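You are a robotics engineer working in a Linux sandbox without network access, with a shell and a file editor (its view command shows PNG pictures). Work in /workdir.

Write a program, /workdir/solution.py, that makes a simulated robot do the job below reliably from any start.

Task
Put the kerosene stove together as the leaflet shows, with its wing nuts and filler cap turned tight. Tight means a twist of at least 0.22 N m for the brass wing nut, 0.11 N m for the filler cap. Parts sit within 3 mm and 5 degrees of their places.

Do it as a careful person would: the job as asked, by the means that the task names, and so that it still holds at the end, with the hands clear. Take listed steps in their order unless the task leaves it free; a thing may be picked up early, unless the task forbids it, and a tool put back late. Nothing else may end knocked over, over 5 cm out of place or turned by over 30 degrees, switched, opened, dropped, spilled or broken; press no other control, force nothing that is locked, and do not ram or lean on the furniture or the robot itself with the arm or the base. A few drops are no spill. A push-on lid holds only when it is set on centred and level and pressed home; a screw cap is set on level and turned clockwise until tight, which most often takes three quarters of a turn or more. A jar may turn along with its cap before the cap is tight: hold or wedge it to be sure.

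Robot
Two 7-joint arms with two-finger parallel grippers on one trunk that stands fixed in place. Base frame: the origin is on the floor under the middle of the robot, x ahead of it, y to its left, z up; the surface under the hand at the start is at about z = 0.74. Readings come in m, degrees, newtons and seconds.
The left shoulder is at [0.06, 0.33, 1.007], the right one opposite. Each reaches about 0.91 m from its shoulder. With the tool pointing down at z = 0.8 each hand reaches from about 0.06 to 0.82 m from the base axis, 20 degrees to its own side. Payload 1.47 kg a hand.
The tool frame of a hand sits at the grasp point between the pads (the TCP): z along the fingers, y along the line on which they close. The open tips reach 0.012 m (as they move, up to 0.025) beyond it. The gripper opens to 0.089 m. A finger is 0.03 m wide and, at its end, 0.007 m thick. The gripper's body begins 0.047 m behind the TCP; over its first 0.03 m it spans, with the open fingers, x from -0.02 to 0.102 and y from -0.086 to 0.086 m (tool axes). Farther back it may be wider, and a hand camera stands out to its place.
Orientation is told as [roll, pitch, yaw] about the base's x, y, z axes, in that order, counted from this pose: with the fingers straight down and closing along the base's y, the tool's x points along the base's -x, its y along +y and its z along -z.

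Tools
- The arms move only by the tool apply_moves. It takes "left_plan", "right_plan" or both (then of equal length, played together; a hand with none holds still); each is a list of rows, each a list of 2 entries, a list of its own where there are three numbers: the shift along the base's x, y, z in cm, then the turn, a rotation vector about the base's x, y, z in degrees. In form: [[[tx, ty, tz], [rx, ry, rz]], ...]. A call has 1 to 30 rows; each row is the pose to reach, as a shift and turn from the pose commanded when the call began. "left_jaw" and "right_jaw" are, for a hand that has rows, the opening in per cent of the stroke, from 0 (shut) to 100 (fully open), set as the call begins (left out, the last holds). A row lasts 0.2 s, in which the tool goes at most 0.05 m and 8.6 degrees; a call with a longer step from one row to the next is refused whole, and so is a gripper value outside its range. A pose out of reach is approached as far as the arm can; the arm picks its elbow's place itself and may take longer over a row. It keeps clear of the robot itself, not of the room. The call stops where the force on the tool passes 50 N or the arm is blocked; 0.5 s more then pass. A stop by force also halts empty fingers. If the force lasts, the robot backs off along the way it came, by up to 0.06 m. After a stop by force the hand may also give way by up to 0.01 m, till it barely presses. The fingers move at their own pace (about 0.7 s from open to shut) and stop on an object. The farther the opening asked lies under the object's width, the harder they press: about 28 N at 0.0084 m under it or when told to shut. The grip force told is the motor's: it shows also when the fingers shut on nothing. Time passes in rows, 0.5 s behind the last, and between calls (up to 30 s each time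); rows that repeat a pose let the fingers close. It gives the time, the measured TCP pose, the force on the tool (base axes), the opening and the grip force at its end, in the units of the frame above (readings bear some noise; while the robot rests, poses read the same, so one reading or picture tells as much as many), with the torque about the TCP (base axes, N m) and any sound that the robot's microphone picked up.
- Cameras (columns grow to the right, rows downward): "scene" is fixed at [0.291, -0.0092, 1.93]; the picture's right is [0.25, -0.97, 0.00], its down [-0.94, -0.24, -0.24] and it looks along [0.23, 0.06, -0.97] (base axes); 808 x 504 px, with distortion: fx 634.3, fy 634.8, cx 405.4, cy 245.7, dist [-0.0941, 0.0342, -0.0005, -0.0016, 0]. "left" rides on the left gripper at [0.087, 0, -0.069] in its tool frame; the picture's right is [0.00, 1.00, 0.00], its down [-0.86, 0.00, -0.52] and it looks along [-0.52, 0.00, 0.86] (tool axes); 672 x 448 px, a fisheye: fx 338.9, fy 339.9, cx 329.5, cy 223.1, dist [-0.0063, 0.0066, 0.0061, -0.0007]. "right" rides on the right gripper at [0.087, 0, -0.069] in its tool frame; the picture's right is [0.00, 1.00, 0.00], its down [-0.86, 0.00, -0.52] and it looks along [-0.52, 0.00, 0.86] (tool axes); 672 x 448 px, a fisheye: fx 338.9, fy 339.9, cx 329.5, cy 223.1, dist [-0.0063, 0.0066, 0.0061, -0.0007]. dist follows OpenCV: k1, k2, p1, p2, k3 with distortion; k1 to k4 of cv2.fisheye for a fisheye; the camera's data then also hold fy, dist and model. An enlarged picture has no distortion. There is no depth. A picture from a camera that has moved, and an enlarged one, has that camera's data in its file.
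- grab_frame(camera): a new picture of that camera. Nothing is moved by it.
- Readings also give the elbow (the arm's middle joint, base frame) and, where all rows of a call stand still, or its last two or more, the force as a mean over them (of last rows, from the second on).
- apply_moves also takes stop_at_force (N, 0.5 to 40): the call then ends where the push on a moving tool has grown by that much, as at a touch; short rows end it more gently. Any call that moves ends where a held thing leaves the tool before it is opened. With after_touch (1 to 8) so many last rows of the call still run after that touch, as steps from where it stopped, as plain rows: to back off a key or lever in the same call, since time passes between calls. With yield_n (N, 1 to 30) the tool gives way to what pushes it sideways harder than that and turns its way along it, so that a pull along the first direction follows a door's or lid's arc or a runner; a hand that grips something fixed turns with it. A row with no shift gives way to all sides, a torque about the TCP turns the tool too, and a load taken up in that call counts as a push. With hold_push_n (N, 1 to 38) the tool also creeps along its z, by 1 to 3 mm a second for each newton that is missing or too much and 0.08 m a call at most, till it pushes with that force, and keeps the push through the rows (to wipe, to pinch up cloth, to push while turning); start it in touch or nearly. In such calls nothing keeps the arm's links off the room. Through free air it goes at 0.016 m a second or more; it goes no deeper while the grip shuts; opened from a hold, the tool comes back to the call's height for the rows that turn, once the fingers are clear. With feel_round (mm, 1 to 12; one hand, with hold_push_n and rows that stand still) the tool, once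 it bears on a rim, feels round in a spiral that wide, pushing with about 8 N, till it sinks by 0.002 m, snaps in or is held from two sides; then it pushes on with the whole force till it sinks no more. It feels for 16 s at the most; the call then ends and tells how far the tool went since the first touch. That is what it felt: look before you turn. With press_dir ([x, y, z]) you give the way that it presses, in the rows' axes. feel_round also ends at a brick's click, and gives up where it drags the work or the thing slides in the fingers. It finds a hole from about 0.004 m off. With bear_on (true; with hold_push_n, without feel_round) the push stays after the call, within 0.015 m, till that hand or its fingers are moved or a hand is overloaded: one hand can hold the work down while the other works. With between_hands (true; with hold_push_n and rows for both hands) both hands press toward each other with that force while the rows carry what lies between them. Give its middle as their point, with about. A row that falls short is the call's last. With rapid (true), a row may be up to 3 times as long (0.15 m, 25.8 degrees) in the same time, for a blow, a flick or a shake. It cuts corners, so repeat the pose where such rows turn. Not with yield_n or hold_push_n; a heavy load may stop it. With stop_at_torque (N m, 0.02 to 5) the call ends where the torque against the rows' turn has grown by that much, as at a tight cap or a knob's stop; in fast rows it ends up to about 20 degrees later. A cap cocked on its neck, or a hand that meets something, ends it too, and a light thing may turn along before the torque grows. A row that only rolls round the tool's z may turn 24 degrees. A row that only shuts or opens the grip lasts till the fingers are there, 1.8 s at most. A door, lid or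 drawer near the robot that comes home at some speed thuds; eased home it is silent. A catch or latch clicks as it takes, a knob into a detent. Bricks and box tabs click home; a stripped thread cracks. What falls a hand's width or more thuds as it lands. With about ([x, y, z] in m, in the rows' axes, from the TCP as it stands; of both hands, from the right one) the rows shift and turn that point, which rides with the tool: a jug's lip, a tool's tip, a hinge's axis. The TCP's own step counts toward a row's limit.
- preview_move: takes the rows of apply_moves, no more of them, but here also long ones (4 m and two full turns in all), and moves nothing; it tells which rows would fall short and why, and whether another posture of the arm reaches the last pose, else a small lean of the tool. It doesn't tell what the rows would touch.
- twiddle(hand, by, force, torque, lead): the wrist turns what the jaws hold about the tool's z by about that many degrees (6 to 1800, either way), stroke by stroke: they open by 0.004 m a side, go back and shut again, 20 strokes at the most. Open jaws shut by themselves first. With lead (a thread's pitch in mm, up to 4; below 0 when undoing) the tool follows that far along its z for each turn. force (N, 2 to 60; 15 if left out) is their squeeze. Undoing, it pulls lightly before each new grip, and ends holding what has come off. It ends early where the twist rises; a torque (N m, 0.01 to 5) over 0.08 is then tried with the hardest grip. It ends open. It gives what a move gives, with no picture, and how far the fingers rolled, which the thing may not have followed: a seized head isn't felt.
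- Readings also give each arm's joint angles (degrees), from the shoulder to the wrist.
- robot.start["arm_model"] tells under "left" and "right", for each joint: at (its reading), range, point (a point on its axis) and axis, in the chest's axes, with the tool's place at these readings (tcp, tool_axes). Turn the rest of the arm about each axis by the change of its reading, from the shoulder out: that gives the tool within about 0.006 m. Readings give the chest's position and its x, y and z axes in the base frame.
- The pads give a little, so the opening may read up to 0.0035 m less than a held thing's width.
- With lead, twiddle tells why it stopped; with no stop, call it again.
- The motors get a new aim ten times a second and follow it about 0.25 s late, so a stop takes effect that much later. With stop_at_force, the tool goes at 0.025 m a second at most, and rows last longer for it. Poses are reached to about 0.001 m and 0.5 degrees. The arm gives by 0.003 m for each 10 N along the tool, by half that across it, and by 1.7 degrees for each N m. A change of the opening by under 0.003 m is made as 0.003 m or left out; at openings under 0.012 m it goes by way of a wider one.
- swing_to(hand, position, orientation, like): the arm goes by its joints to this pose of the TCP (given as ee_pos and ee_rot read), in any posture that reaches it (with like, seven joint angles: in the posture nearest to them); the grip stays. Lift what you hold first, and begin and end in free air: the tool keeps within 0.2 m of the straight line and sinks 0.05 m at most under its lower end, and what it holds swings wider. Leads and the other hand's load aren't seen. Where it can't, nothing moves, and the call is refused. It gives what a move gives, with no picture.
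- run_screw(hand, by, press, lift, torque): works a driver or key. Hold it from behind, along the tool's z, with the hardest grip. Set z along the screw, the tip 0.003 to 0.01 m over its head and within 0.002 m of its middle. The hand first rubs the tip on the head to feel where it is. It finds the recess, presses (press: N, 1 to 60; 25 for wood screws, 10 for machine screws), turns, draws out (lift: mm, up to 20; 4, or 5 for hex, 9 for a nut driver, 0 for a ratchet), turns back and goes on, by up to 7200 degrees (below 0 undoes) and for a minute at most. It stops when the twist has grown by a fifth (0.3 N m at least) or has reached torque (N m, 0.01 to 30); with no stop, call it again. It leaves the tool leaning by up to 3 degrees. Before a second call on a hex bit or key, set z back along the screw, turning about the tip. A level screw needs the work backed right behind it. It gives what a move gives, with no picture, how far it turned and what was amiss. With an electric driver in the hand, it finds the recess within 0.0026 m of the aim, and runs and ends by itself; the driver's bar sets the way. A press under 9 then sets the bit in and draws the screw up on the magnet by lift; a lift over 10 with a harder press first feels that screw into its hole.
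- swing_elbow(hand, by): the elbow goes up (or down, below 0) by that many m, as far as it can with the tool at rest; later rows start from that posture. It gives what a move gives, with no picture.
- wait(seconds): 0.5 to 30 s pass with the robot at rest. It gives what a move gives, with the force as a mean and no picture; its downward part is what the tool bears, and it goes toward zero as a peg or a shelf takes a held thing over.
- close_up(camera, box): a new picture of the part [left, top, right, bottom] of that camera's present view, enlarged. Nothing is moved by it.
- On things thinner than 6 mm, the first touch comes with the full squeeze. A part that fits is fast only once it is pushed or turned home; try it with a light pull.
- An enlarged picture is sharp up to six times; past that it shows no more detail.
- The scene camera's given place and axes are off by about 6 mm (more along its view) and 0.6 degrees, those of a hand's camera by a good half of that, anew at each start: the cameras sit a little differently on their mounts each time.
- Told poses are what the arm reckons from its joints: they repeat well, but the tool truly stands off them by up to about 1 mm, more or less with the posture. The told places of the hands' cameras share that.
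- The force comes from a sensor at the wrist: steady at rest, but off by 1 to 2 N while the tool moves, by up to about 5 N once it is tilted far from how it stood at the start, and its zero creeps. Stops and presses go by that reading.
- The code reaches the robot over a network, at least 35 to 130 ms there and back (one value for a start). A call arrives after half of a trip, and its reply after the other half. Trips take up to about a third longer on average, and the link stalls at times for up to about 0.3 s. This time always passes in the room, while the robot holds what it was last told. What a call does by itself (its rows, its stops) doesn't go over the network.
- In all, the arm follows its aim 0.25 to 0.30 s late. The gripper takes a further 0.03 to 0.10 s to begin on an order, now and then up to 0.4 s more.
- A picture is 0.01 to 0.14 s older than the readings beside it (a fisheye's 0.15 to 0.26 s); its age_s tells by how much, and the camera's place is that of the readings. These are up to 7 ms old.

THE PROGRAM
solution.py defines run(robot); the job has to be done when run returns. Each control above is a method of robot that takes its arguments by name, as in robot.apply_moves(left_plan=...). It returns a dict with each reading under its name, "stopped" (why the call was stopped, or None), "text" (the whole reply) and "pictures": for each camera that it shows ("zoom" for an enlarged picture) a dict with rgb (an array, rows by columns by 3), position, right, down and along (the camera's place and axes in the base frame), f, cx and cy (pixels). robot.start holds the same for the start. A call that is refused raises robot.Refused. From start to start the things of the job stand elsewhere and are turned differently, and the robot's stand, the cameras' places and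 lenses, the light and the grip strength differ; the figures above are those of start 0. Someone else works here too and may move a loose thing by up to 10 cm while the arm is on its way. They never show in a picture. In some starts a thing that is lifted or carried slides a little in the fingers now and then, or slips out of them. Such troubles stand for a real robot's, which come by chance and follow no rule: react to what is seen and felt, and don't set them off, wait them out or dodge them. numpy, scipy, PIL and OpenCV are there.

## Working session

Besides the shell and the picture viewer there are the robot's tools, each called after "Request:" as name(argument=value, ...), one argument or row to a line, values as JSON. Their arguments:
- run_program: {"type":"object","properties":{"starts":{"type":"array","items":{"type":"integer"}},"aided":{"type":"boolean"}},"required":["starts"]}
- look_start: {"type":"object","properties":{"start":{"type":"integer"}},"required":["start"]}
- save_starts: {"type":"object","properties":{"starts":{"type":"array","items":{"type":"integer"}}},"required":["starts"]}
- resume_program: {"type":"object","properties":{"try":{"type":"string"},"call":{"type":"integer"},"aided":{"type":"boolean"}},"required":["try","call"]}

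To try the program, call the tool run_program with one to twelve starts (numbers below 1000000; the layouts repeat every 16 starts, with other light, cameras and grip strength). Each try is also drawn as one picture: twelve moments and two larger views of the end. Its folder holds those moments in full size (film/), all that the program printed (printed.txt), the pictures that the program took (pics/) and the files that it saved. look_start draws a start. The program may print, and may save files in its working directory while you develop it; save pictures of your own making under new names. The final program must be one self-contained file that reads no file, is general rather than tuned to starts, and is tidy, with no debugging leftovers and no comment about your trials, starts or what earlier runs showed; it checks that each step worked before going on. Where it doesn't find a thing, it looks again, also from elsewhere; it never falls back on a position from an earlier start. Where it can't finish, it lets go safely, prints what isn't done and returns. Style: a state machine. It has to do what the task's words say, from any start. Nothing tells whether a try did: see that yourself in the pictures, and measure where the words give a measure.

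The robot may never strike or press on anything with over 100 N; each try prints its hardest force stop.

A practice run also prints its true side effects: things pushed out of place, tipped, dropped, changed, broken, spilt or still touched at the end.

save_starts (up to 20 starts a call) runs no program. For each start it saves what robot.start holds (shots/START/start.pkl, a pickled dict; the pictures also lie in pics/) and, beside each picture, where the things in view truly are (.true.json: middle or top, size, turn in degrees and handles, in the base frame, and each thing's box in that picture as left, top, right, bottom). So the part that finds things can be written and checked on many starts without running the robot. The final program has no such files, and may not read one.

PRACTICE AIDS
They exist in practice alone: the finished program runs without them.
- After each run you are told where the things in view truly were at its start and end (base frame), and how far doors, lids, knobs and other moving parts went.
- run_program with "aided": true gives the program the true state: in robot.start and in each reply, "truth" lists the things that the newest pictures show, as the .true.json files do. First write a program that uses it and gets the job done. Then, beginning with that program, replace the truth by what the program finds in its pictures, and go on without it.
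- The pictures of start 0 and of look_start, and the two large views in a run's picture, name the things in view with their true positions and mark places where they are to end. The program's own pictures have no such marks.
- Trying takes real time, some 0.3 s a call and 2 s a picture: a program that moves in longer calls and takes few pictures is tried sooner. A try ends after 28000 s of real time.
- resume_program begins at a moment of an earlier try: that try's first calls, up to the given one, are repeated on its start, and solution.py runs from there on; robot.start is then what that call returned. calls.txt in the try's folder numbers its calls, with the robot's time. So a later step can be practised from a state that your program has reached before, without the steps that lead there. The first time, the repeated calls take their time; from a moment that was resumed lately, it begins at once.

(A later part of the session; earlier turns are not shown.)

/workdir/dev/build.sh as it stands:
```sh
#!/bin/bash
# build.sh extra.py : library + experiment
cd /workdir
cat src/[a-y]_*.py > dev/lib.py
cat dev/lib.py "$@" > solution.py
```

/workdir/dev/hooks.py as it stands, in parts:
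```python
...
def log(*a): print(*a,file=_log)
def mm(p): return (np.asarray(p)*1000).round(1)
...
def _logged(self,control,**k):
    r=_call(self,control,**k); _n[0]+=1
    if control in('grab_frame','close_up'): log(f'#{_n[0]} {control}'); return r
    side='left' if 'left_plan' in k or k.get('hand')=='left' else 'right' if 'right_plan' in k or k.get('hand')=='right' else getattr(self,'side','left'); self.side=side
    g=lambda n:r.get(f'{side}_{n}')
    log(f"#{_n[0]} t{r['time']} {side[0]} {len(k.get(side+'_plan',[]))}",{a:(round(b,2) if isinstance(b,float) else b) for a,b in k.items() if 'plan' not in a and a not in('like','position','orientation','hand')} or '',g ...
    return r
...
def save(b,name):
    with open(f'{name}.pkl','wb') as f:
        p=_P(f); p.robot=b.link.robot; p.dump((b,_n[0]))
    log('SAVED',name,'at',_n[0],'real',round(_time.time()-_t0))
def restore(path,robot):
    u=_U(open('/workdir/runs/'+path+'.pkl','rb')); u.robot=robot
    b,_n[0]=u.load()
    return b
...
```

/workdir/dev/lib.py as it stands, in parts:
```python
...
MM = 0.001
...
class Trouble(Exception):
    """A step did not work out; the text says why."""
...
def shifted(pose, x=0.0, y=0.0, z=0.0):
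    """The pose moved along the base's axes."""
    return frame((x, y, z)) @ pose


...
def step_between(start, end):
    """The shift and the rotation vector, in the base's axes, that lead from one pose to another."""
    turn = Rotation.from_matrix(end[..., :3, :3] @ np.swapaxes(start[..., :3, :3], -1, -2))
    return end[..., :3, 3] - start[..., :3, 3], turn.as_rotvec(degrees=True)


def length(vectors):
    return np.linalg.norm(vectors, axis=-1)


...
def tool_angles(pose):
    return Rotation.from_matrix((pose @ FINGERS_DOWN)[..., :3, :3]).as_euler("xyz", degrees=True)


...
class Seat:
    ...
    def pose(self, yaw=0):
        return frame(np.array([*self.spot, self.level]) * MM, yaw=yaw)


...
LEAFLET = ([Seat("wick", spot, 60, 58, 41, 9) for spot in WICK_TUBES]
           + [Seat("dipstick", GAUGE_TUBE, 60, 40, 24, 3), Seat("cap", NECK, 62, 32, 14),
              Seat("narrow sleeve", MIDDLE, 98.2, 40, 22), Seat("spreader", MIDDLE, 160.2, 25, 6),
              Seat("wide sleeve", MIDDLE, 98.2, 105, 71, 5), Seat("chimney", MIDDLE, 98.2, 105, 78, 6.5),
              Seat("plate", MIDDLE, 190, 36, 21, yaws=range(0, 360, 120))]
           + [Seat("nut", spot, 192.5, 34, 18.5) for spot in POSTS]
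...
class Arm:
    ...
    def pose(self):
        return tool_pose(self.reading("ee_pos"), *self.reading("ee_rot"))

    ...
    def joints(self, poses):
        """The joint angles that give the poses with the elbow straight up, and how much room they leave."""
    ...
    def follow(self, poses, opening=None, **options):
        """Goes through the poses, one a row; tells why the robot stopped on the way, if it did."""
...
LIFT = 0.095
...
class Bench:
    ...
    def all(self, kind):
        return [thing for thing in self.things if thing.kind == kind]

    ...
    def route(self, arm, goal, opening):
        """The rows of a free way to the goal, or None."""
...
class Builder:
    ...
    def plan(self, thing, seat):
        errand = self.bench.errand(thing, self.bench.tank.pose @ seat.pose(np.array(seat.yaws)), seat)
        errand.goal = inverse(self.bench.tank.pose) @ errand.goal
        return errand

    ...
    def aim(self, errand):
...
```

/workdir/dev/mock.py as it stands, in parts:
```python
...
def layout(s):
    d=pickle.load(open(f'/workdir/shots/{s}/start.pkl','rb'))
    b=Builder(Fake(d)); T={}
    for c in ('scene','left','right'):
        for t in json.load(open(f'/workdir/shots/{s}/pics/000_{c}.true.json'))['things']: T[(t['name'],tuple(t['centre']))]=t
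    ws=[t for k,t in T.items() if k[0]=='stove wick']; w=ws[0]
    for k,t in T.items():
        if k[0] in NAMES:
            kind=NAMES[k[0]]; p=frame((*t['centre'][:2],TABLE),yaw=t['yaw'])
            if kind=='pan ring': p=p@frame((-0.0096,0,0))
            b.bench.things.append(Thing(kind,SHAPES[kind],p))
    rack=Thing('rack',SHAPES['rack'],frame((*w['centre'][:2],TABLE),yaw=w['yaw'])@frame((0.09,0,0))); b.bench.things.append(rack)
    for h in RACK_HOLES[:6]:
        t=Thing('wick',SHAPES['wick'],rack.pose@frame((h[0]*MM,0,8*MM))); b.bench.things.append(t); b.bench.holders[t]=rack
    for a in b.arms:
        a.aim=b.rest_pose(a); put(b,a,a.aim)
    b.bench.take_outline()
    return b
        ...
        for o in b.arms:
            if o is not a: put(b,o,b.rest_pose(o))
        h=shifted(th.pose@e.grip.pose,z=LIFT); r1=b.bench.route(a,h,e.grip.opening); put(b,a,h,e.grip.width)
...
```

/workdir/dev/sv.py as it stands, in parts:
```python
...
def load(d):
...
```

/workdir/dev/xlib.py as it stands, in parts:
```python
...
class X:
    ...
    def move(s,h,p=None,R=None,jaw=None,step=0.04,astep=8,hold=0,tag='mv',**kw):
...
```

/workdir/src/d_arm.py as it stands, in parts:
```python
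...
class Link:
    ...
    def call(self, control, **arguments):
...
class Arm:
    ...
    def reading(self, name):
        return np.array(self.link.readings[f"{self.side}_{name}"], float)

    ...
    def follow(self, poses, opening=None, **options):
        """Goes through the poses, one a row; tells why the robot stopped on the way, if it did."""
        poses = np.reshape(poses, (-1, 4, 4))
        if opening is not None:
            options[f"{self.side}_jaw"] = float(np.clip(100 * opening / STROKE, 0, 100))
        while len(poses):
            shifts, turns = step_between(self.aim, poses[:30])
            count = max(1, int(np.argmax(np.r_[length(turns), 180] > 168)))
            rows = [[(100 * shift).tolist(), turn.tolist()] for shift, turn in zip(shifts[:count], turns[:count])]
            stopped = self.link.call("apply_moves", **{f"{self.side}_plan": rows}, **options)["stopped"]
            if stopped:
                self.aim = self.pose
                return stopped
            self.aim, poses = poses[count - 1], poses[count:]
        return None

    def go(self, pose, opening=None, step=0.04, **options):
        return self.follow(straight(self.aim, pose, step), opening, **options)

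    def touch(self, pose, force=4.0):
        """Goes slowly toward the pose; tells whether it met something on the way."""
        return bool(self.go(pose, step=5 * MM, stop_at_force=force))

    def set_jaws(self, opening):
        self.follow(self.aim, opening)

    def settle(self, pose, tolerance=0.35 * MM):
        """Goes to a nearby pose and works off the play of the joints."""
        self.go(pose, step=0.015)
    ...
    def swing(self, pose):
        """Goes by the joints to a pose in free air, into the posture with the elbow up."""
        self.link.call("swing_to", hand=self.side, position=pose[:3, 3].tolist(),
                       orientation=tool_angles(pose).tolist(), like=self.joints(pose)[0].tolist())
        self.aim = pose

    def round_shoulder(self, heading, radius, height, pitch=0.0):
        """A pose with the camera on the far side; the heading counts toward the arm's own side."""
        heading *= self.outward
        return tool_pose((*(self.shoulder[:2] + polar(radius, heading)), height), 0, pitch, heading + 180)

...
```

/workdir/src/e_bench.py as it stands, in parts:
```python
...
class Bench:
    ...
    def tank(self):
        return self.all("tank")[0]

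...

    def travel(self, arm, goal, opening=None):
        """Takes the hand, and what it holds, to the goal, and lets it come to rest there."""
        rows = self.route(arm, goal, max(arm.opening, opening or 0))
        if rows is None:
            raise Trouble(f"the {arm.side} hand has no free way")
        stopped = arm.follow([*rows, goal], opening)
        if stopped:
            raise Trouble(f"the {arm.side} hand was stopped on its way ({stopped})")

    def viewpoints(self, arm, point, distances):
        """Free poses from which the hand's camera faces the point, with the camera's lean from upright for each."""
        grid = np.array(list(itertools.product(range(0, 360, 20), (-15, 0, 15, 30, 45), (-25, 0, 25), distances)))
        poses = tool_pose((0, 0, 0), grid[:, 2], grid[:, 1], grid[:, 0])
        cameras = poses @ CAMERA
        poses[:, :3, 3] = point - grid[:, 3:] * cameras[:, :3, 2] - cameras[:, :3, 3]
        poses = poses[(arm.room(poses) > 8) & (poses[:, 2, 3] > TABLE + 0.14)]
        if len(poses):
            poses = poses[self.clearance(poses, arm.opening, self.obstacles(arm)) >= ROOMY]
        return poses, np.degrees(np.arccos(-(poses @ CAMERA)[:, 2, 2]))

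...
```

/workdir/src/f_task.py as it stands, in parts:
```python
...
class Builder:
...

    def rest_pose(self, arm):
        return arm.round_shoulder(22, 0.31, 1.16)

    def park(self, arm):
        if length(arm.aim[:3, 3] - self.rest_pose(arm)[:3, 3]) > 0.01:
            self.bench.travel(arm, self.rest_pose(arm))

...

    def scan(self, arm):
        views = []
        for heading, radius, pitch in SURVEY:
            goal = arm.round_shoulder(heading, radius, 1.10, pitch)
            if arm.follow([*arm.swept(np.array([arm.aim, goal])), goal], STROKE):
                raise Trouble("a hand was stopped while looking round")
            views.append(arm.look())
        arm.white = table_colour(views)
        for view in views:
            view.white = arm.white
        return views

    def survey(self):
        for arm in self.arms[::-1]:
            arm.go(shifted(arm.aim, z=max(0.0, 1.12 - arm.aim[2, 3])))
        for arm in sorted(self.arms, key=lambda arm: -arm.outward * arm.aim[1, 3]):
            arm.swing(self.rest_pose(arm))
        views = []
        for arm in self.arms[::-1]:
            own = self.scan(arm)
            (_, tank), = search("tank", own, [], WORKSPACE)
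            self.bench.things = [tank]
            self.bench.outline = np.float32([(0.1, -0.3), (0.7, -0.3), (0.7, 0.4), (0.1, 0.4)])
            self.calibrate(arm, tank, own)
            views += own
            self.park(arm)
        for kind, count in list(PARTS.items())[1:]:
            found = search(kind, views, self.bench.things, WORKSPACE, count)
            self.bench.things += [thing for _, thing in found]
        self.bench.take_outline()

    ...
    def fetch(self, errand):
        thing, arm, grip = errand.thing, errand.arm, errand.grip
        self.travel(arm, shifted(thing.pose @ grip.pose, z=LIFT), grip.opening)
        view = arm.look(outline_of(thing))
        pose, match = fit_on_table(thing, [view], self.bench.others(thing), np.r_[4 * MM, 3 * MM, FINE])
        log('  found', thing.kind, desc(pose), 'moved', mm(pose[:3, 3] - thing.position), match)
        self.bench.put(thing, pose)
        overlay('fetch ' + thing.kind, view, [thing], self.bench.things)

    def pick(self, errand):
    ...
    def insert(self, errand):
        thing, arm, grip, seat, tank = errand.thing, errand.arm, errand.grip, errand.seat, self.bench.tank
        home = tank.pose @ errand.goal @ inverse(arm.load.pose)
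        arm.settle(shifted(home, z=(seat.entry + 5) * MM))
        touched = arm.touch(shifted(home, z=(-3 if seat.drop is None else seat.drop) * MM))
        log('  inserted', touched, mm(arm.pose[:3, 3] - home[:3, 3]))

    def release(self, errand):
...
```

```bash
cd /workdir && tail -12 runs/017_start0/log.txt | cut -c1-260; grep -n SAVED runs/017_start0/log.txt
```

```text
nut [394.1 219.2 740. ] [  0.    -0.   115.12]
nut [321.3 114.6 740. ] [  0.     0.   105.51]
nut [366.9  89.3 740. ] [ 0.   0.  36.7]
[ 0.  -1.5 -0.7] [-0.11 -0.22  0.13]
[-0.8  1.7 -1.6] [-0.12  0.21  0.1 ]
SAVED surveyed at 43 real 125
PLAN narrow sleeve left 0.27690802633541195 [0.0034 0.0007 0.0884] [  0.0055  -0.0191 -74.1814] 0.1701982021331787
#44 t89.6 l 21 {'left_jaw': 78.65} [0.5068, -0.0419, 0.9522] [0.0, 0.1, 39.0] F [0.2, 0.4, -0.4] T [-0.03, -0.01, -0.01] w 0.0701 0.1 
#45 t90.7 l 6 {'left_jaw': 78.65} [0.4882, -0.0918, 0.9374] [-0.1, 0.1, 26.7] F [-0.2, 0.0, -0.4] T [0.01, -0.03, 0.0] w 0.0701 0.1 
#46 close_up
  found narrow sleeve [ 433.4 -195.5  740. ] [ 0.   -0.    0.78] moved [-0.9  0.4 -0. ] Match(share=0.5664335664335665, count=81)
#47 t91.8 l 1  [0.4877, -0.0913, 0.9373] [0.0, 0.0, 27.2] F [0.0, 0.5, -0.1] T [-0.07, 0.0, 0.0] w 0.0701 0.1 
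59:SAVED surveyed at 43 real 125
```

```bash
cd /workdir && sed -n 44,52p runs/017_start0/calls.txt | cut -c1-1500; tail -5 runs/017_start0/calls.txt | cut -c1-300
```

```text
44 89.6 s apply_moves
45 90.7 s apply_moves
46 90.8 s close_up
47 91.8 s apply_moves
43 76.1 s apply_moves
44 89.6 s apply_moves
45 90.7 s apply_moves
46 90.8 s close_up
47 91.8 s apply_moves
```

```bash
cd /workdir && python - <<'E'
import pickle
d=pickle.load(open('shots/0/start.pkl','rb'))
for s in ('left','right'):
    for j in d['arm_model'][s]['joints'] if 'joints' in d['arm_model'][s] else d['arm_model'][s]: print(s,j)
E
cat > dev/e12.py <<'E'
def run(robot):
    b=restore('017_start0/surveyed',robot); a=b.arms[0]
    e=b.plan(b.bench.all('narrow sleeve')[0],LEAFLET[8])
    goal=shifted(e.thing.pose@e.grip.pose,z=LIFT)
    rows=b.bench.route(a,goal,0.07)
    for r in rows: log(mm(r[:3,3]),tool_angles(r).round(),a.joints(r)[0].round())
    for i in range(0,len(rows),4):
        a.follow(rows[i:i+4]); log(b.link.readings['left_joint angles'],b.link.readings['left_elbow'],b.link.readings['text'][:400] if length(a.pose[:3,3]-a.aim[:3,3])>0.003 else '')
E
dev/build.sh dev/hooks.py dev/e12.py
```

```text
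left at
left range
left point
left axis
left slides
left tcp
left tool_axes
right at
right range
right point
right axis
right slides
right tcp
right tool_axes
```

Request:
resume_program(
  try="runs/017_start0",
  call=43,
)

```text
start 0: the program ran to its end; ended at 86 s after 7 calls; force stops 0; side effects: none; picture: runs/018_start0/film.png
truly, at the start (base frame, m): stove tank middle [0.564, 0.18, 0.845], turned -74.0 degrees; stove wick middle [0.374, 0.5, 0.778], turned -93.0 degrees; stove wick middle [0.372, 0.468, 0.778], turned -93.0 degrees; stove wick middle [0.371, 0.436, 0.778], turned -93.0 degrees; stove wick middle [0.369, 0.404, 0.778], turned -93.0 degrees; stove wick middle [0.368, 0.372, 0.778], turned -93.0 degrees; stove wick middle [0.366, 0.34, 0.778], turned -93.0 degrees; fuel dipstick middle [0.347, 0.596, 0.746], turned -128.0 degrees; narrow flame sleeve middle [0.434, -0.197, 0.774], turned -118.0 degrees; flame spreader middle [0.531, -0.257, 0.754], turned 176.0 degrees; wide flame sleeve middle [0.505, -0.381, 0.779], turned 106.0 degrees; stove chimney middle [0.384, -0.048, 0.782], turned -88.0 degrees; stove top plate middle [0.565, 0.492, 0.746], turned 102.0 degrees; pan ring middle [0.605, -0.1, 0.76], turned -84.0 degrees; brass wing nut middle [0.392, 0.222, 0.749], turned -74.0 degrees; brass wing nut middle [0.366, 0.089, 0.749], turned -141.0 degrees
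truly, at the end (base frame, m): stove tank middle [0.564, 0.18, 0.845], turned -74.0 degrees; stove wick middle [0.374, 0.5, 0.778], turned -93.0 degrees; stove wick middle [0.372, 0.468, 0.778], turned -93.0 degrees; stove wick middle [0.371, 0.436, 0.778], turned -93.0 degrees; stove wick middle [0.369, 0.404, 0.778], turned -93.0 degrees; stove wick middle [0.368, 0.372, 0.778], turned -93.0 degrees; stove wick middle [0.366, 0.34, 0.778], turned -93.0 degrees; fuel dipstick middle [0.347, 0.596, 0.746], turned -128.0 degrees; narrow flame sleeve middle [0.434, -0.197, 0.774], turned -118.0 degrees; flame spreader middle [0.531, -0.257, 0.754], turned 176.0 degrees; wide flame sleeve middle [0.505, -0.381, 0.779], turned 106.0 degrees; stove chimney middle [0.384, -0.048, 0.782], turned -88.0 degrees; stove top plate middle [0.565, 0.492, 0.746], turned 102.0 degrees; pan ring middle [0.605, -0.1, 0.76], turned -84.0 degrees; brass wing nut middle [0.392, 0.222, 0.749], turned -74.0 degrees; brass wing nut middle [0.366, 0.089, 0.749], turned -141.0 degrees
```

```bash
cd /workdir && cat $(ls -d runs/* | tail -1)/log.txt | cut -c1-500
```

```text
[ 365.2  435.4 1150.1] [   0.    0. -166.] [-19. -27.   0. 113.   0.  95.  -5.]
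[ 382.6  423.2 1140.3] [   0.    0. -174.] [-16. -26.   0. 113.   0.  93. -10.]
[ 399.5  409.4 1130.4] [  0.   0. 179.] [-13. -24.   0. 113.   0.  91. -14.]
[ 415.9  394.2 1120.5] [  0.   0. 171.] [-10. -22.   0. 113.   0.  89. -19.]
[ 431.5  377.4 1110.6] [  0.   0. 163.] [ -7. -19.   0. 113.   0.  87. -24.]
[ 446.3  359.3 1100.8] [  0.   0. 155.] [ -4. -17.   0. 113.   0.  85. -29.]
[ 460.2  339.7 1090.9] [  0.   0. 148.] [ -1. -15.   0. 112.   0.  83. -34.]
[ 473.1  318.8 1081. ] [  0.   0. 140.] [  2. -13.   0. 112.   0.  81. -39.]
[ 484.8  296.6 1071.1] [  0.   0. 132.] [  5. -10.   0. 111.   0.  79. -43.]
[ 495.3  273.1 1061.3] [  0.   0. 124.] [  7.  -8.   0. 110.   0.  78. -48.]
[ 504.5  248.5 1051.4] [  0.   0. 117.] [ 10.  -5.   0. 109.   0.  76. -53.]
[ 512.3  222.8 1041.5] [  0.   0. 109.] [ 13.  -3.   0. 108.   0.  75. -58.]
[ 518.6  196.1 1031.6] [  0.   0. 101.] [ 16.  -0.   0. 107.   0.  74. -63.]
[ 523.3  168.4 1021.8] [ 0.  0. 93.] [ 19.   2.  -0. 105.   0.  73. -67.]
[ 526.3  140.  1011.9] [ 0.  0. 86.] [ 22.   5.  -0. 103.   0.  71. -72.]
[ 527.6  110.8 1002. ] [ 0.  0. 78.] [ 25.   8.  -0. 102.   0.  71. -77.]
[527.1  81.  992.1] [ 0.  0. 70.] [ 28.  11.  -0. 100.   0.  70. -82.]
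[524.8  50.7 982.3] [ 0.  0. 62.] [ 31.  13.  -0.  98.   0.  69. -87.]
[520.5  20.  972.4] [ 0.  0. 54.] [ 34.  16.  -0.  95.   0.  68. -92.]
[514.3 -11.  962.5] [ 0.  0. 47.] [ 37.  19.  -0.  93.   0.  68. -96.]
[506.1 -42.2 952.6] [ 0.  0. 39.] [  40.   22.   -0.   90.   -0.   68. -101.]
[495.9 -73.4 942.8] [ 0.  0. 31.] [  43.   25.   -0.   88.   -0.   67. -106.]
[ 483.6 -104.5  932.9] [ 0.  0. 23.] [  46.   28.   -0.   84.   -0.   67. -111.]
[ 469.2 -135.3  923. ] [ 0.  0. 16.] [  49.   31.   -0.   81.   -0.   67. -116.]
[ 452.8 -165.9  913.1] [0. 0. 8.] [  52.   35.   -0.   77.   -0.   68. -121.]
[ 434.3 -195.9  903.3] [0. 0. 0.] [  55.   38.   -0.   73.   -0.   68. -125.]
#44 t77.8 l 4  [0.416, 0.3942, 1.1202] [-0.1, -0.1, 171.0] F [0.0, 0.1, -0.1] T [-0.02, 0.01, 0.0] w 0.089 0.1 
[132.8, 25.2, -152.2, 112.7, 11.3, 89.9, -30.7] [0.0222, 0.2529, 1.2921] 
#45 t79.5 l 4  [0.4732, 0.3185, 1.0811] [0.1, 0.1, 139.9] F [0.0, 0.1, -0.2] T [0.01, -0.01, 0.0] w 0.089 0.0 
[141.0, 15.9, -145.2, 111.4, 9.2, 81.8, -46.7] [0.0489, 0.2821, 1.3009] 
#46 t81.0 l 4  [0.512, 0.2225, 1.0416] [0.0, -0.1, 108.8] F [0.1, 0.0, 0.0] T [0.0, 0.0, 0.0] w 0.089 0.0 
[144.3, 4.2, -132.5, 107.8, 3.1, 75.2, -60.3] [0.094, 0.3071, 1.3021] 
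#47 t82.6 l 4  [0.5271, 0.1104, 1.002] [0.1, -0.2, 77.8] F [0.0, 0.2, -0.3] T [-0.04, 0.0, 0.0] w 0.089 0.0 
[152.3, -14.0, -121.2, 101.4, -12.8, 71.8, -67.7] [0.1671, 0.335, 1.2849] 
#48 t84.0 l 4  [0.5142, -0.011, 0.9616] [0.0, -0.2, 46.7] F [0.2, 0.3, -0.6] T [-0.03, 0.01, -0.02] w 0.089 0.1 
[168.2, -33.9, -116.3, 91.7, -31.5, 74.4, -76.4] [0.248, 0.3211, 1.2368] 
#49 t85.3 l 4  [0.4889, -0.0915, 0.9372] [0.1, 0.2, 26.4] F [-0.3, 0.0, 0.0] T [0.0, -0.04, -0.01] w 0.089 0.0 
[175.5, -63.1, -92.3, 81.2, -62.9, 91.9, -77.0] [0.326, 0.298, 1.138] time: 85.3
left_ee_pos: [0.4889, -0.0915, 0.9372]
left_ee_rot: [0.1, 0.2, 26.4]
left_ft_force: [-0.3, 0.0, 0.0]
left_wrist_torque: [0.0, -0.04, -0.01]
left_width: 0.089
left_grip_force: 0.0
left_joint angles: [175.5, -63.1, -92.3, 81.2, -62.9, 91.9, -77.0]
left_elbow: [0.326, 0.298, 1.138]
left hand out of reach, approached as far as the arm can: row 3 (row 3: joint 1 at its end (1 is at the shoul
#50 t86.2 l 2  [0.4884, -0.0916, 0.937] [0.0, 0.2, 26.7] F [0.0, 0.0, -0.2] T [0.01, -0.01, -0.01] w 0.089 0.2 
[175.4, -63.0, -92.5, 81.4, -62.7, 91.7, -76.7] [0.325, 0.299, 1.138] time: 86.2
left_ee_pos: [0.4884, -0.0916, 0.937]
left_ee_rot: [0.0, 0.2, 26.7]
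left_ft_force: [0.0, 0.0, -0.2]
left_wrist_torque: [0.01, -0.01, -0.01]
left_width: 0.089
left_grip_force: 0.2
left_joint angles: [175.4, -63.0, -92.5, 81.4, -62.7, 91.7, -76.7]
left_elbow: [0.325, 0.299, 1.138]
left hand out of reach, approached as far as the arm can: row 1 (row 1: joint 1 at its end (1 is at the shoul
```

```bash
cd /workdir && python - <<'E'
import pickle
d=pickle.load(open('shots/0/start.pkl','rb'))
print(d['arm_model']['left']['range'])
p='src/d_arm.py'; s=open(p).read()
s=s.replace('''            if stopped:
                self.aim = self.pose
                return stopped
            self.aim, poses = poses[count - 1], poses[count:]
        return None
''','''            self.aim, poses = poses[count - 1], poses[count:]
            if stopped or not self.is_at(self.aim):
                self.aim = self.pose
                return stopped or "it fell short"
        return None

    def is_at(self, pose):
        shift, turn = step_between(self.pose, pose)
        return length(shift) < 8 * MM and length(turn) < 5

    @property
    def twisted(self):
        """Whether the shoulder has wound itself up, so that its first joint may soon reach a stop."""
        return abs(self.reading("joint angles")[0] - self.joints(self.pose)[0][0]) > 80
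''')
s=s.replace('''        self.link.call("swing_to", hand=self.side, position=pose[:3, 3].tolist(),
                       orientation=tool_angles(pose).tolist(), like=self.joints(pose)[0].tolist())
        self.aim = pose
''','''        reply = self.link.call("swing_to", hand=self.side, position=pose[:3, 3].tolist(),
                               orientation=tool_angles(pose).tolist(), like=self.joints(pose)[0].tolist())
        self.aim = self.pose if reply["stopped"] else pose
        if reply["stopped"]:
            raise Trouble(f"the {self.side} arm was stopped in a swing ({reply['stopped']})")

    @property
    def rest_pose(self):
        return self.round_shoulder(22, 0.31, 1.16)
''')
open(p,'w').write(s)
p='src/e_bench.py'; s=open(p).read()
a=s.index('    def travel('); b=s.index('    def viewpoints(')
s=s[:a]+'''    def move(self, arm, goal, opening=None):
        """Takes the hand, and what it holds, to the goal, and lets it come to rest there."""
        rows = self.route(arm, goal, max(arm.opening, opening or 0))
        if rows is None:
            raise Trouble(f"the {arm.side} hand has no free way")
        stopped = arm.follow([*rows, goal], opening)
        if stopped:
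            raise Trouble(f"the {arm.side} hand was stopped on its way ({stopped})")

    def park(self, arm):
        if not arm.is_at(arm.rest_pose):
            self.move(arm, arm.rest_pose)
        if arm.twisted:
            arm.swing(arm.rest_pose)

    def travel(self, arm, goal, opening=None):
        """Moves one hand, with the other one out of the way."""
        for other in self.arms:
            if other is not arm or (arm.twisted and not arm.load):
                self.park(other)
        self.move(arm, goal, opening)

'''+s[b:]
open(p,'w').write(s)
p='src/f_task.py'; s=open(p).read()
a=s.index('    def rest_pose('); b=s.index('    def scan(')
s=s[:a]+s[b:]
s=s.replace('self.rest_pose(arm)','arm.rest_pose').replace('self.park(arm)','self.bench.park(arm)').replace('self.travel(','self.bench.travel(')
open(p,'w').write(s)
p='dev/hooks.py'; s=open(p).read()
s=s.replace("g('grip_force'),","g('grip_force'),'q',[round(q) for q in g('joint angles')],")
open(p,'w').write(s)
p='dev/mock.py'; s=open(p).read()
s=s.replace('b.rest_pose(a)','a.rest_pose').replace('b.rest_pose(o)','o.rest_pose')
open(p,'w').write(s)
E
cat > dev/e12.py <<'E'
def run(robot):
    b=restore('017_start0/surveyed',robot)
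    for seat in LEAFLET[8:13]:
        t0=_time.time()
        e=b.plan(b.bench.all(seat.kind)[0],seat); log('PLAN',seat.kind,e.arm.side,e.effort,tool_angles(e.thing.pose@e.grip.pose),tool_angles(b.bench.tank.pose@e.goal@e.grip.pose),_time.time()-t0)
        b.fetch(e); b.pick(e); b.aim(e); b.insert(e); b.release(e)
        save(b,seat.kind.split()[0])
E
dev/build.sh dev/hooks.py dev/e12.py
cat > dev/last.sh <<'E'
#!/bin/bash
# last.sh [grep pattern] : log of the newest run
d=$(ls -d /workdir/runs/* | tail -1); echo $d; grep -E "${1:-.}" $d/log.txt | sed -E 's/, /,/g; s/ +/ /g' | cut -c1-${2:-230}
E
chmod +x dev/last.sh
```

```text
[[-175.0, 175.0], [-116.0, 118.0], [-175.0, 175.0], [-3.0, 181.0], [-175.0, 175.0], [-95.0, 178.0], [-175.0, 175.0]]
```

Request:
resume_program(
  try="runs/017_start0",
  call=43,
)

```text
start 0: the program crashed; ended at 235 s after 84 calls; force stops 0; side effects: none; picture: runs/019_start0/film.png
truly, at the start (base frame, m): stove tank middle [0.564, 0.18, 0.845], turned -74.0 degrees; stove wick middle [0.374, 0.5, 0.778], turned -93.0 degrees; stove wick middle [0.372, 0.468, 0.778], turned -93.0 degrees; stove wick middle [0.371, 0.436, 0.778], turned -93.0 degrees; stove wick middle [0.369, 0.404, 0.778], turned -93.0 degrees; stove wick middle [0.368, 0.372, 0.778], turned -93.0 degrees; stove wick middle [0.366, 0.34, 0.778], turned -93.0 degrees; fuel dipstick middle [0.347, 0.596, 0.746], turned -128.0 degrees; narrow flame sleeve middle [0.434, -0.197, 0.774], turned -118.0 degrees; flame spreader middle [0.531, -0.257, 0.754], turned 176.0 degrees; wide flame sleeve middle [0.505, -0.381, 0.779], turned 106.0 degrees; stove chimney middle [0.384, -0.048, 0.782], turned -88.0 degrees; stove top plate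 middle [0.565, 0.492, 0.746], turned 102.0 degrees; pan ring middle [0.605, -0.1, 0.76], turned -84.0 degrees; brass wing nut middle [0.392, 0.222, 0.749], turned -74.0 degrees; brass wing nut middle [0.366, 0.089, 0.749], turned -141.0 degrees
truly, at the end (base frame, m): stove tank middle [0.564, 0.18, 0.845], turned -74.0 degrees; stove wick middle [0.374, 0.5, 0.778], turned -93.0 degrees; stove wick middle [0.372, 0.468, 0.778], turned -93.0 degrees; stove wick middle [0.371, 0.436, 0.778], turned -93.0 degrees; stove wick middle [0.369, 0.404, 0.778], turned -93.0 degrees; stove wick middle [0.368, 0.372, 0.778], turned -93.0 degrees; stove wick middle [0.366, 0.34, 0.778], turned -93.0 degrees; fuel dipstick middle [0.347, 0.596, 0.746], turned -128.0 degrees; narrow flame sleeve middle [0.564, 0.18, 0.872], turned 167.0 degrees; flame spreader middle [0.565, 0.18, 0.912], turned -49.0 degrees; wide flame sleeve middle [0.564, 0.18, 0.877], turned -76.0 degrees; stove chimney middle [0.564, 0.18, 0.88], turned 103.0 degrees; stove top plate middle [0.566, 0.491, 0.746], turned 102.0 degrees; pan ring middle [0.605, -0.1, 0.76], turned -84.0 degrees; brass wing nut middle [0.392, 0.222, 0.749], turned -74.0 degrees; brass wing nut middle [0.366, 0.089, 0.749], turned -141.0 degrees
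Traceback (most recent call last):
  File "solution.py", line 1288, in run
    b.fetch(e); b.pick(e); b.aim(e); b.insert(e); b.release(e)
                ~~~~~~^^^
  File "solution.py", line 1203, in pick
    raise Trouble("lift")
<run_path>.Trouble: lift
```

```bash
cd /workdir && dev/last.sh | grep -v -E "close_up|grab_frame"
```

```text
/workdir/runs/019_start0
PLAN narrow sleeve left 0.27690802633541195 [0.0034 0.0007 0.0884] [ 0.0055 -0.0191 -74.1814] 0.16554641723632812
#44 t80.7 l 0 [0.347,0.4461,1.1608] [0.1,0.0,-157.9] F [-0.5,-0.2,-0.3] T [0.03,-0.09,0.01] w 0.089 0.1 q [-21,-29,-1,112,0,97,0] 
#45 t85.5 l 21 {'left_jaw': 78.65} [0.506,-0.0431,0.9531] [0.3,-0.1,38.8] F [0.2,0.2,0.2] T [-0.03,0.02,-0.01] w 0.0701 0.0 q [20,24,25,90,-11,69,-94] 
#46 t87.6 l 6 {'left_jaw': 78.65} [0.434,-0.1957,0.903] [-0.2,0.1,0.0] F [0.0,0.1,-0.1] T [-0.01,0.0,-0.01] w 0.0701 0.0 q [34,42,31,73,-22,71,-114] 
 found narrow sleeve [ 434.1 -196.6 740. ] [0. 0.01 0.45] moved [-0.2 -0.7 -0. ] Match(share=0.8066666666666666,count=121)
#48 t88.6 l 1 [0.4343,-0.1966,0.903] [-0.2,0.1,0.5] F [0.0,0.1,-0.3] T [0.01,0.0,0.0] w 0.0701 0.1 q [34,42,31,73,-22,71,-114] 
#49 t93.1 l 19 {'stop_at_force': 4.0} [0.434,-0.1963,0.8085] [-0.2,0.1,0.5] F [0.0,0.2,-0.2] T [-0.04,-0.01,0.01] w 0.0701 0.1 q [34,48,29,79,-25,59,-112] 
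#50 t94.7 l 1 {'left_jaw': 0.0} [0.434,-0.1962,0.8084] [-0.1,0.1,0.5] F [0.1,0.2,-0.2] T [-0.02,0.0,0.01] w 0.0518 28.2 q [34,48,29,79,-25,59,-112] 
#51 t96.4 l 5 [0.4341,-0.1967,0.9027] [-0.1,0.1,0.5] F [-0.1,0.0,-0.9] T [0.01,-0.02,0.0] w 0.0518 28.0 q [34,42,32,73,-22,71,-114] 
#52 t102.2 l 25 [0.5457,0.0207,1.0518] [0.1,0.1,166.1] F [-0.2,0.2,-0.7] T [-0.03,-0.02,0.0] w 0.0518 27.6 q [28,20,5,77,-2,83,20] 
#53 t106.6 l 19 [0.5641,0.1805,0.9463] [-0.2,0.0,-74.1] F [-0.1,0.2,-0.6] T [-0.01,-0.01,0.0] w 0.0518 27.3 q [26,12,-10,106,3,63,121] 
 in hand [ 0.6 -0.2 0.6] [-0.03 0.06 0. ] Match(share=0.7406143344709898,count=217)
 tank [564. 180.1 739.6] [ 0.04 -0.01 -74.11] Match(share=0.7226980728051392,count=675)
#56 t107.9 l 1 [0.5646,0.1797,0.9341] [-0.2,0.0,-74.1] F [0.0,0.1,-0.7] T [-0.01,0.01,0.0] w 0.0518 28.1 q [26,13,-10,107,3,61,120] 
#57 t110.2 l 7 {'stop_at_force': 4.0} [0.5645,0.1795,0.9063] [-0.2,0.0,-74.1] F [0.3,0.0,0.2] T [0.0,-0.03,-0.01] w 0.0518 27.8 q [26,14,-10,109,3,57,120] stopped in row 7 (left hand): the force on the tool changed by as much as w
 inserted True [ 0.1 -0.3 -0.6]
#58 t111.8 l 1 {'left_jaw': 67.42} [0.5645,0.1795,0.9063] [-0.2,0.0,-74.1] F [-0.1,0.1,0.0] T [-0.01,0.0,0.0] w 0.0602 0.1 q [26,14,-10,109,3,57,120] 
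#59 t113.1 l 3 [0.5646,0.1799,0.9562] [-0.1,0.0,-74.1] F [-0.2,0.4,-0.1] T [-0.05,-0.03,-0.01] w 0.0602 0.0 q [26,12,-10,105,2,64,121] 
 seated [-1. 0.6 -0.1] [0.05 0.64 0.01] Match(share=0.9183673469387755,count=135)
SAVED narrow at 60 real 76
PLAN spreader right 3.0537144184217984 [ 0.0002 20. 90.4978] [ 0.0323 20.0265 -134.1009] 0.5630013942718506
#61 t117.9 l 17 [0.3472,0.446,1.1591] [0.0,0.0,-158.1] F [-0.1,0.2,0.2] T [-0.03,-0.01,0.0] w 0.0602 0.0 q [18,-34,-25,112,-14,99,16] 
#62 t120.9 r 11 {'right_jaw': 38.2} [0.5316,-0.2506,0.8757] [-0.1,20.0,90.4] F [0.0,0.0,-0.3] T [-0.02,0.0,0.0] w 0.0339 0.1 q [39,13,-23,118,-17,56,116] 
 found spreader [ 531.3 -256.7 740. ] [ 0. -0. -0.38] moved [-1. -0.5 0. ] Match(share=0.9761904761904762,count=82)
#64 t122.0 r 1 [0.5309,-0.2521,0.8759] [-0.1,20.0,89.4] F [0.1,0.2,0.0] T [-0.03,0.0,0.0] w 0.0339 0.0 q [39,13,-23,118,-17,57,117] 
#65 t122.8 r 1 [0.5308,-0.252,0.876] [-0.1,20.0,89.4] F [0.0,0.1,-0.1] T [-0.03,-0.02,0.0] w 0.0339 0.1 q [39,13,-23,118,-17,57,117] 
#66 t123.7 r 1 [0.5317,-0.2507,0.8759] [-0.1,20.0,89.4] F [0.0,0.2,-0.2] T [-0.04,-0.01,0.01] w 0.0339 0.1 q [39,13,-23,118,-17,57,117] 
#67 t124.5 r 1 [0.5316,-0.2508,0.8758] [-0.1,20.0,89.4] F [-0.1,0.2,-0.4] T [-0.06,-0.03,0.02] w 0.0339 0.1 q [39,13,-23,118,-17,57,117] 
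#68 t125.4 r 1 [0.5306,-0.2519,0.8757] [-0.1,20.0,89.4] F [-0.1,0.2,-0.3] T [-0.05,-0.02,0.01] w 0.0339 0.1 q [39,13,-23,118,-17,57,117] 
#69 t126.3 r 1 [0.5316,-0.2517,0.8759] [-0.1,20.0,89.4] F [0.0,0.2,0.0] T [-0.03,0.0,0.0] w 0.0339 0.0 q [39,13,-23,118,-17,57,117] 
#70 t130.7 r 19 {'stop_at_force': 4.0} [0.5315,-0.2514,0.7813] [-0.1,20.0,89.5] F [0.1,0.2,-0.1] T [-0.03,0.01,-0.01] w 0.0339 0.1 q [40,24,-25,122,-14,43,118] 
#71 t132.0 r 1 {'right_jaw': 0.0} [0.5314,-0.2514,0.7814] [-0.1,19.9,89.5] F [0.1,0.2,0.4] T [-0.03,0.02,-0.01] w 0.0147 28.2 q [40,24,-25,122,-13,43,118] 
#72 t133.7 r 5 [0.5311,-0.2516,0.8756] [-0.1,20.0,89.5] F [-0.1,0.2,-0.9] T [-0.04,-0.02,0.01] w 0.0147 27.6 q [42,13,-26,118,-16,56,116] 
#73 t139.2 r 24 [0.5596,0.1762,0.9659] [0.0,19.7,-134.3] F [0.4,-0.1,-0.6] T [0.02,0.05,0.0] w 0.0147 28.0 q [43,34,4,76,-2,50,1] 
 in hand [ 0.6 0.1 -0.5] [-0.19 0.84 -0.03] Match(share=0.688,count=86)
 tank [564.2 181. 739.1] [ 0.04 -0.02 -74.13] Match(share=0.8052980132450331,count=608)
#76 t140.7 r 2 [0.56,0.1774,0.9503] [-0.4,19.0,-134.4] F [0.2,0.1,-0.5] T [0.0,0.02,-0.01] w 0.0147 27.6 q [43,36,4,76,-2,49,1] 
#77 t141.9 r 3 {'stop_at_force': 4.0} [0.5607,0.177,0.9392] [-0.3,19.2,-134.4] F [0.0,-0.2,2.5] T [-0.05,-0.04,-0.02] w 0.0147 27.4 q [43,36,4,78,-2,47,1] 
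 inserted False [ 0.5 -0.1 -0.9]
#78 t143.0 r 1 {'right_jaw': 25.84} [0.5603,0.1772,0.9384] [-0.2,19.2,-134.4] F [-0.2,0.3,2.1] T [-0.01,0.03,0.0] w 0.0224 0.0 q [43,36,4,78,-2,47,1] 
#79 t144.2 r 3 [0.5601,0.1767,0.9864] [-0.2,18.9,-134.4] F [0.2,0.1,-0.4] T [0.0,0.01,-0.02] w 0.0227 0.0 q [43,35,4,72,-2,55,1] 
 seated [-0.9 0.1 -1.4] [-0.26 -0.02 0.01] Match(share=0.9444444444444444,count=68)
SAVED spreader at 80 real 130
PLAN wide sleeve right 4.749873962477249 [ -0.0098 -9.9988 -179.9539] [ -0.0101 -10.0456 0.8746] 0.8004686832427979
#81 t149.1 r 16 {'right_jaw': 24.72} [0.5101,-0.3375,0.9296] [-0.2,-10.1,180.0] F [-0.3,0.1,-0.1] T [-0.01,-0.05,0.01] w 0.0227 0.1 q [12,6,-14,114,2,70,-2] 
 found wide sleeve [ 506.2 -380.8 739.9] [ 0.01 -0.02 2.84] moved [-0.6 -0.6 -0.1] Match(share=0.8373205741626795,count=175)
#83 t150.1 r 1 [0.508,-0.3381,0.9297] [0.1,-10.1,-177.5] F [-0.4,-0.3,-0.3] T [0.02,-0.06,-0.01] w 0.0227 0.0 q [12,6,-14,115,1,70,-4] 
#84 t151.0 r 1 [0.507,-0.3376,0.9295] [0.2,-10.0,-177.4] F [-0.3,0.1,-0.1] T [-0.01,-0.05,0.0] w 0.0227 0.0 q [13,6,-14,115,0,69,-4] 
#85 t155.5 r 19 {'stop_at_force': 4.0} [0.507,-0.3371,0.8344] [0.2,-10.1,-177.4] F [-0.3,0.0,0.0] T [0.0,-0.06,0.0] w 0.0227 0.1 q [15,14,-16,122,4,55,-6] 
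#86 t156.8 r 1 {'right_jaw': 0.0} [0.5068,-0.337,0.8344] [0.1,-10.1,-177.3] F [-0.4,0.5,0.0] T [0.06,-0.05,0.01] w 0.0058 27.0 q [15,14,-16,122,4,55,-6] 
#87 t158.4 r 5 [0.507,-0.337,0.9293] [0.0,-10.1,-177.3] F [-0.3,0.2,-1.4] T [0.03,-0.05,0.0] w 0.0051 26.7 q [15,6,-16,115,1,69,-4] 
#88 t164.4 r 26 [0.5258,0.0616,1.1067] [0.2,-10.1,-11.5] F [0.1,0.1,-1.2] T [-0.06,0.01,-0.01] w 0.0051 27.2 q [35,24,13,64,-14,86,-122] 
#89 t166.2 r 5 [0.562,0.1376,1.0359] [0.0,-10.4,0.7] F [0.2,0.1,-1.0] T [-0.05,0.02,-0.01] w 0.0051 26.6 q [39,43,14,46,-17,85,-131] 
 in hand [-1.1 -0.3 -0.1] [-0.32 -0.09 0.36] Match(share=0.8583333333333333,count=309)
 tank [564.6 180.6 739.4] [ 0.05 -0.02 -74.05] Match(share=0.9125910509885536,count=877)
#92 t167.7 r 2 [0.5614,0.1375,1.0072] [0.0,-10.4,0.7] F [0.2,0.3,-1.2] T [-0.08,0.02,-0.02] w 0.0051 27.0 q [38,41,14,55,-17,78,-130] 
#93 t171.3 r 15 {'stop_at_force': 4.0} [0.561,0.1378,0.9363] [0.0,-10.3,0.7] F [0.3,0.1,-1.1] T [-0.06,0.03,-0.01] w 0.0051 26.8 q [36,41,14,67,-18,67,-128] 
 inserted False [-0.4 0.2 4.5]
#94 t172.4 r 1 {'right_jaw': 15.39} [0.5608,0.1379,0.9362] [-0.1,-10.3,0.7] F [0.2,0.3,-0.3] T [-0.04,0.02,0.0] w 0.0141 0.0 q [36,41,14,67,-18,67,-128] 
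#95 t173.7 r 3 [0.5611,0.1376,0.9861] [-0.1,-10.3,0.7] F [0.4,0.1,-0.5] T [-0.01,0.04,-0.02] w 0.0141 0.0 q [37,41,15,59,-18,75,-129] 
 seated [ 0.5 0.4 -0.3] [ 0.2 -0.19 0.01] Match(share=0.9306930693069307,count=188)
SAVED wide at 96 real 184
PLAN chimney left 1.4577924917458223 [ 0.0055 -0.0055 15.6351] [ 0.0307 0.0437 -149.0545] 0.9875259399414062
#97 t181.5 r 26 [0.4243,-0.3908,1.1608] [0.1,-1.8,-163.2] F [-0.2,0.2,-0.3] T [-0.03,-0.02,0.0] w 0.0141 0.0 q [6,-17,-11,102,-4,97,-22] 
#98 t184.4 r 6 [0.347,-0.4467,1.1602] [0.2,0.0,158.1] F [-0.1,0.0,-0.2] T [0.01,-0.03,0.0] w 0.0141 0.1 q [-5,-30,-11,112,-6,97,7] 
#99 t189.3 l 21 {'left_jaw': 24.72} [0.3999,0.0688,0.9616] [0.1,0.3,38.9] F [0.1,-0.2,0.0] T [0.04,0.02,0.0] w 0.0221 0.1 q [67,-8,-28,126,-4,62,-100] 
#100 t190.7 l 4 {'left_jaw': 24.72} [0.3688,0.009,0.9334] [0.1,0.1,15.7] F [0.0,0.1,0.0] T [0.0,-0.01,0.01] w 0.0221 0.0 q [71,-3,-25,125,-1,57,-117] 
 found chimney [384.9 -47.8 739.7] [-0. -0.03 5.73] moved [ 0. -1.2 -0.2] Match(share=0.8943089430894309,count=220)
#102 t191.8 l 1 [0.3639,0.0066,0.9332] [0.1,0.1,20.6] F [0.0,0.2,-0.5] T [-0.01,0.01,0.01] w 0.0221 0.1 q [71,-3,-24,126,-1,57,-112] 
#103 t192.6 l 1 [0.364,0.0056,0.9335] [0.1,0.1,20.5] F [-0.1,0.2,-0.2] T [-0.01,-0.01,0.0] w 0.0221 0.0 q [71,-3,-24,126,-1,57,-112] 
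#104 t193.5 l 1 [0.3653,0.0056,0.9333] [0.1,0.1,20.5] F [0.0,0.3,-0.2] T [-0.03,0.01,0.0] w 0.0221 0.1 q [71,-3,-24,125,-1,57,-112] 
#105 t194.3 l 1 [0.3652,0.0056,0.9333] [0.1,0.1,20.5] F [0.0,0.3,-0.2] T [-0.02,0.0,0.0] w 0.0221 0.0 q [71,-3,-24,125,-1,57,-112] 
#106 t195.2 l 1 [0.3637,0.0065,0.9332] [0.1,0.1,20.5] F [0.0,0.1,0.1] T [0.0,0.0,-0.01] w 0.0221 0.0 q [71,-3,-24,126,-1,57,-112] 
#107 t196.1 l 1 [0.3652,0.006,0.9335] [0.1,0.1,20.5] F [-0.1,0.4,-0.1] T [-0.05,-0.01,-0.01] w 0.0221 0.1 q [71,-3,-24,125,-1,57,-112] 
#108 t200.5 l 19 {'stop_at_force': 4.0} [0.365,0.0058,0.8382] [0.1,0.1,20.5] F [0.0,0.2,-0.1] T [-0.02,-0.01,0.0] w 0.0221 0.1 q [69,7,-23,132,4,41,-116] 
#109 t201.8 l 1 {'left_jaw': 0.0} [0.3648,0.0059,0.8378] [0.1,0.0,20.5] F [-0.5,0.2,-0.1] T [-0.03,-0.04,-0.03] w 0.0048 26.8 q [69,7,-23,132,4,41,-116] 
#110 t203.4 l 5 [0.3642,0.0063,0.9332] [0.3,0.1,20.5] F [-0.1,0.1,-1.7] T [0.07,0.02,0.0] w 0.0048 26.5 q [68,-3,-22,126,-1,57,-112] 
#111 t209.2 l 25 [0.567,0.1071,1.0757] [0.4,0.0,-173.2] F [-0.1,-0.1,-1.4] T [-0.05,-0.03,0.0] w 0.0048 26.4 q [57,20,-43,79,14,86,22] 
#112 t210.8 l 5 [0.594,0.1318,1.0404] [0.3,0.2,-149.5] F [-0.3,0.2,-1.7] T [-0.07,-0.09,0.01] w 0.0048 27.1 q [57,24,-48,81,18,82,40] 
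 in hand [ 0. -0.6 0.3] [-0.84 0.01 0.01] Match(share=0.7692307692307693,count=340)
 tank [564.6 181. 739.6] [ 0.04 -0.02 -73.91] Match(share=0.6973365617433414,count=288)
#115 t212.3 l 2 [0.5941,0.131,1.019] [-0.7,0.0,-149.0] F [-0.3,0.0,-1.9] T [-0.05,-0.09,0.01] w 0.0048 26.8 q [57,25,-47,83,18,80,40] 
#116 t216.1 l 16 {'stop_at_force': 4.0} [0.5946,0.1309,0.9425] [-0.7,0.0,-149.0] F [-0.3,-0.2,-1.6] T [-0.03,-0.09,0.0] w 0.0048 26.2 q [57,27,-45,93,20,68,39] 
 inserted False [ 0.3 -0.1 6.3]
#117 t217.2 l 1 {'left_jaw': 14.61} [0.5947,0.1309,0.9429] [-0.7,0.0,-149.0] F [-0.2,0.1,-0.2] T [0.0,-0.03,0.0] w 0.0128 0.1 q [57,27,-45,93,20,68,39] 
#118 t218.5 l 3 [0.5941,0.1313,0.993] [-0.7,0.0,-148.9] F [-0.4,-0.1,-0.4] T [0.02,-0.07,-0.01] w 0.0128 0.1 q [56,25,-45,87,18,76,40] 
 seated [ 1.4 0.5 -1. ] [-0. -0.14 0.01] Match(share=0.8495575221238938,count=192)
SAVED chimney at 119 real 260
PLAN plate left 0.0 [ 0.0031 -0.0038 101.4963] [-0.0383 -0.028 46.0922] 0.041446685791015625
#120 t223.8 l 22 {'left_jaw': 76.4} [0.6552,0.5104,0.8549] [0.0,0.2,101.4] F [-0.4,0.7,-0.6] T [-0.08,-0.06,0.0] w 0.0678 0.1 q [13,43,-41,85,30,64,-113] 
 found plate [565.6 491.1 740.1] [ -0. 0.01 101.51] moved [-0.5 -0.9 0. ] Match(share=0.7875536480686696,count=367)
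#122 t225.0 l 1 [0.6542,0.5097,0.8556] [-0.1,0.2,101.5] F [-0.4,0.4,-0.3] T [-0.04,-0.06,0.01] w 0.0678 0.0 q [13,43,-41,85,30,64,-112] 
#123 t225.8 l 1 [0.6543,0.5095,0.8557] [-0.1,0.2,101.4] F [-0.4,0.3,-0.4] T [-0.04,-0.07,0.01] w 0.0678 0.0 q [13,43,-41,85,30,64,-112] 
#124 t230.7 l 20 {'stop_at_force': 4.0} [0.6547,0.5097,0.7592] [0.0,0.2,101.4] F [0.1,0.3,0.5] T [-0.02,-0.04,0.0] w 0.0678 0.0 q [11,51,-36,87,35,54,-115] stopped in row 20 (left hand): the force on the tool changed by as much as
#125 t231.6 l 1 [0.6545,0.5086,0.7593] [0.0,0.2,101.4] F [-0.3,0.2,0.0] T [0.01,-0.04,0.01] w 0.0678 0.0 q [11,51,-36,87,35,54,-115] 
#126 t233.4 l 1 {'left_jaw': 0.0} [0.6554,0.5093,0.7613] [0.1,0.1,101.3] F [-0.9,-0.9,5.8] T [-0.08,0.63,0.03] w 0.0576 28.2 q [11,51,-36,87,35,54,-115] 
#127 t234.8 l 5 [0.6545,0.5087,0.8413] [0.1,0.1,101.3] F [-0.4,0.0,-0.4] T [0.0,-0.04,0.0] w 0.0 21.8 q [12,43,-39,86,29,62,-112] stopped in row 5 (left hand): the held thing left the tool; the commanded pose is now the measured o
```

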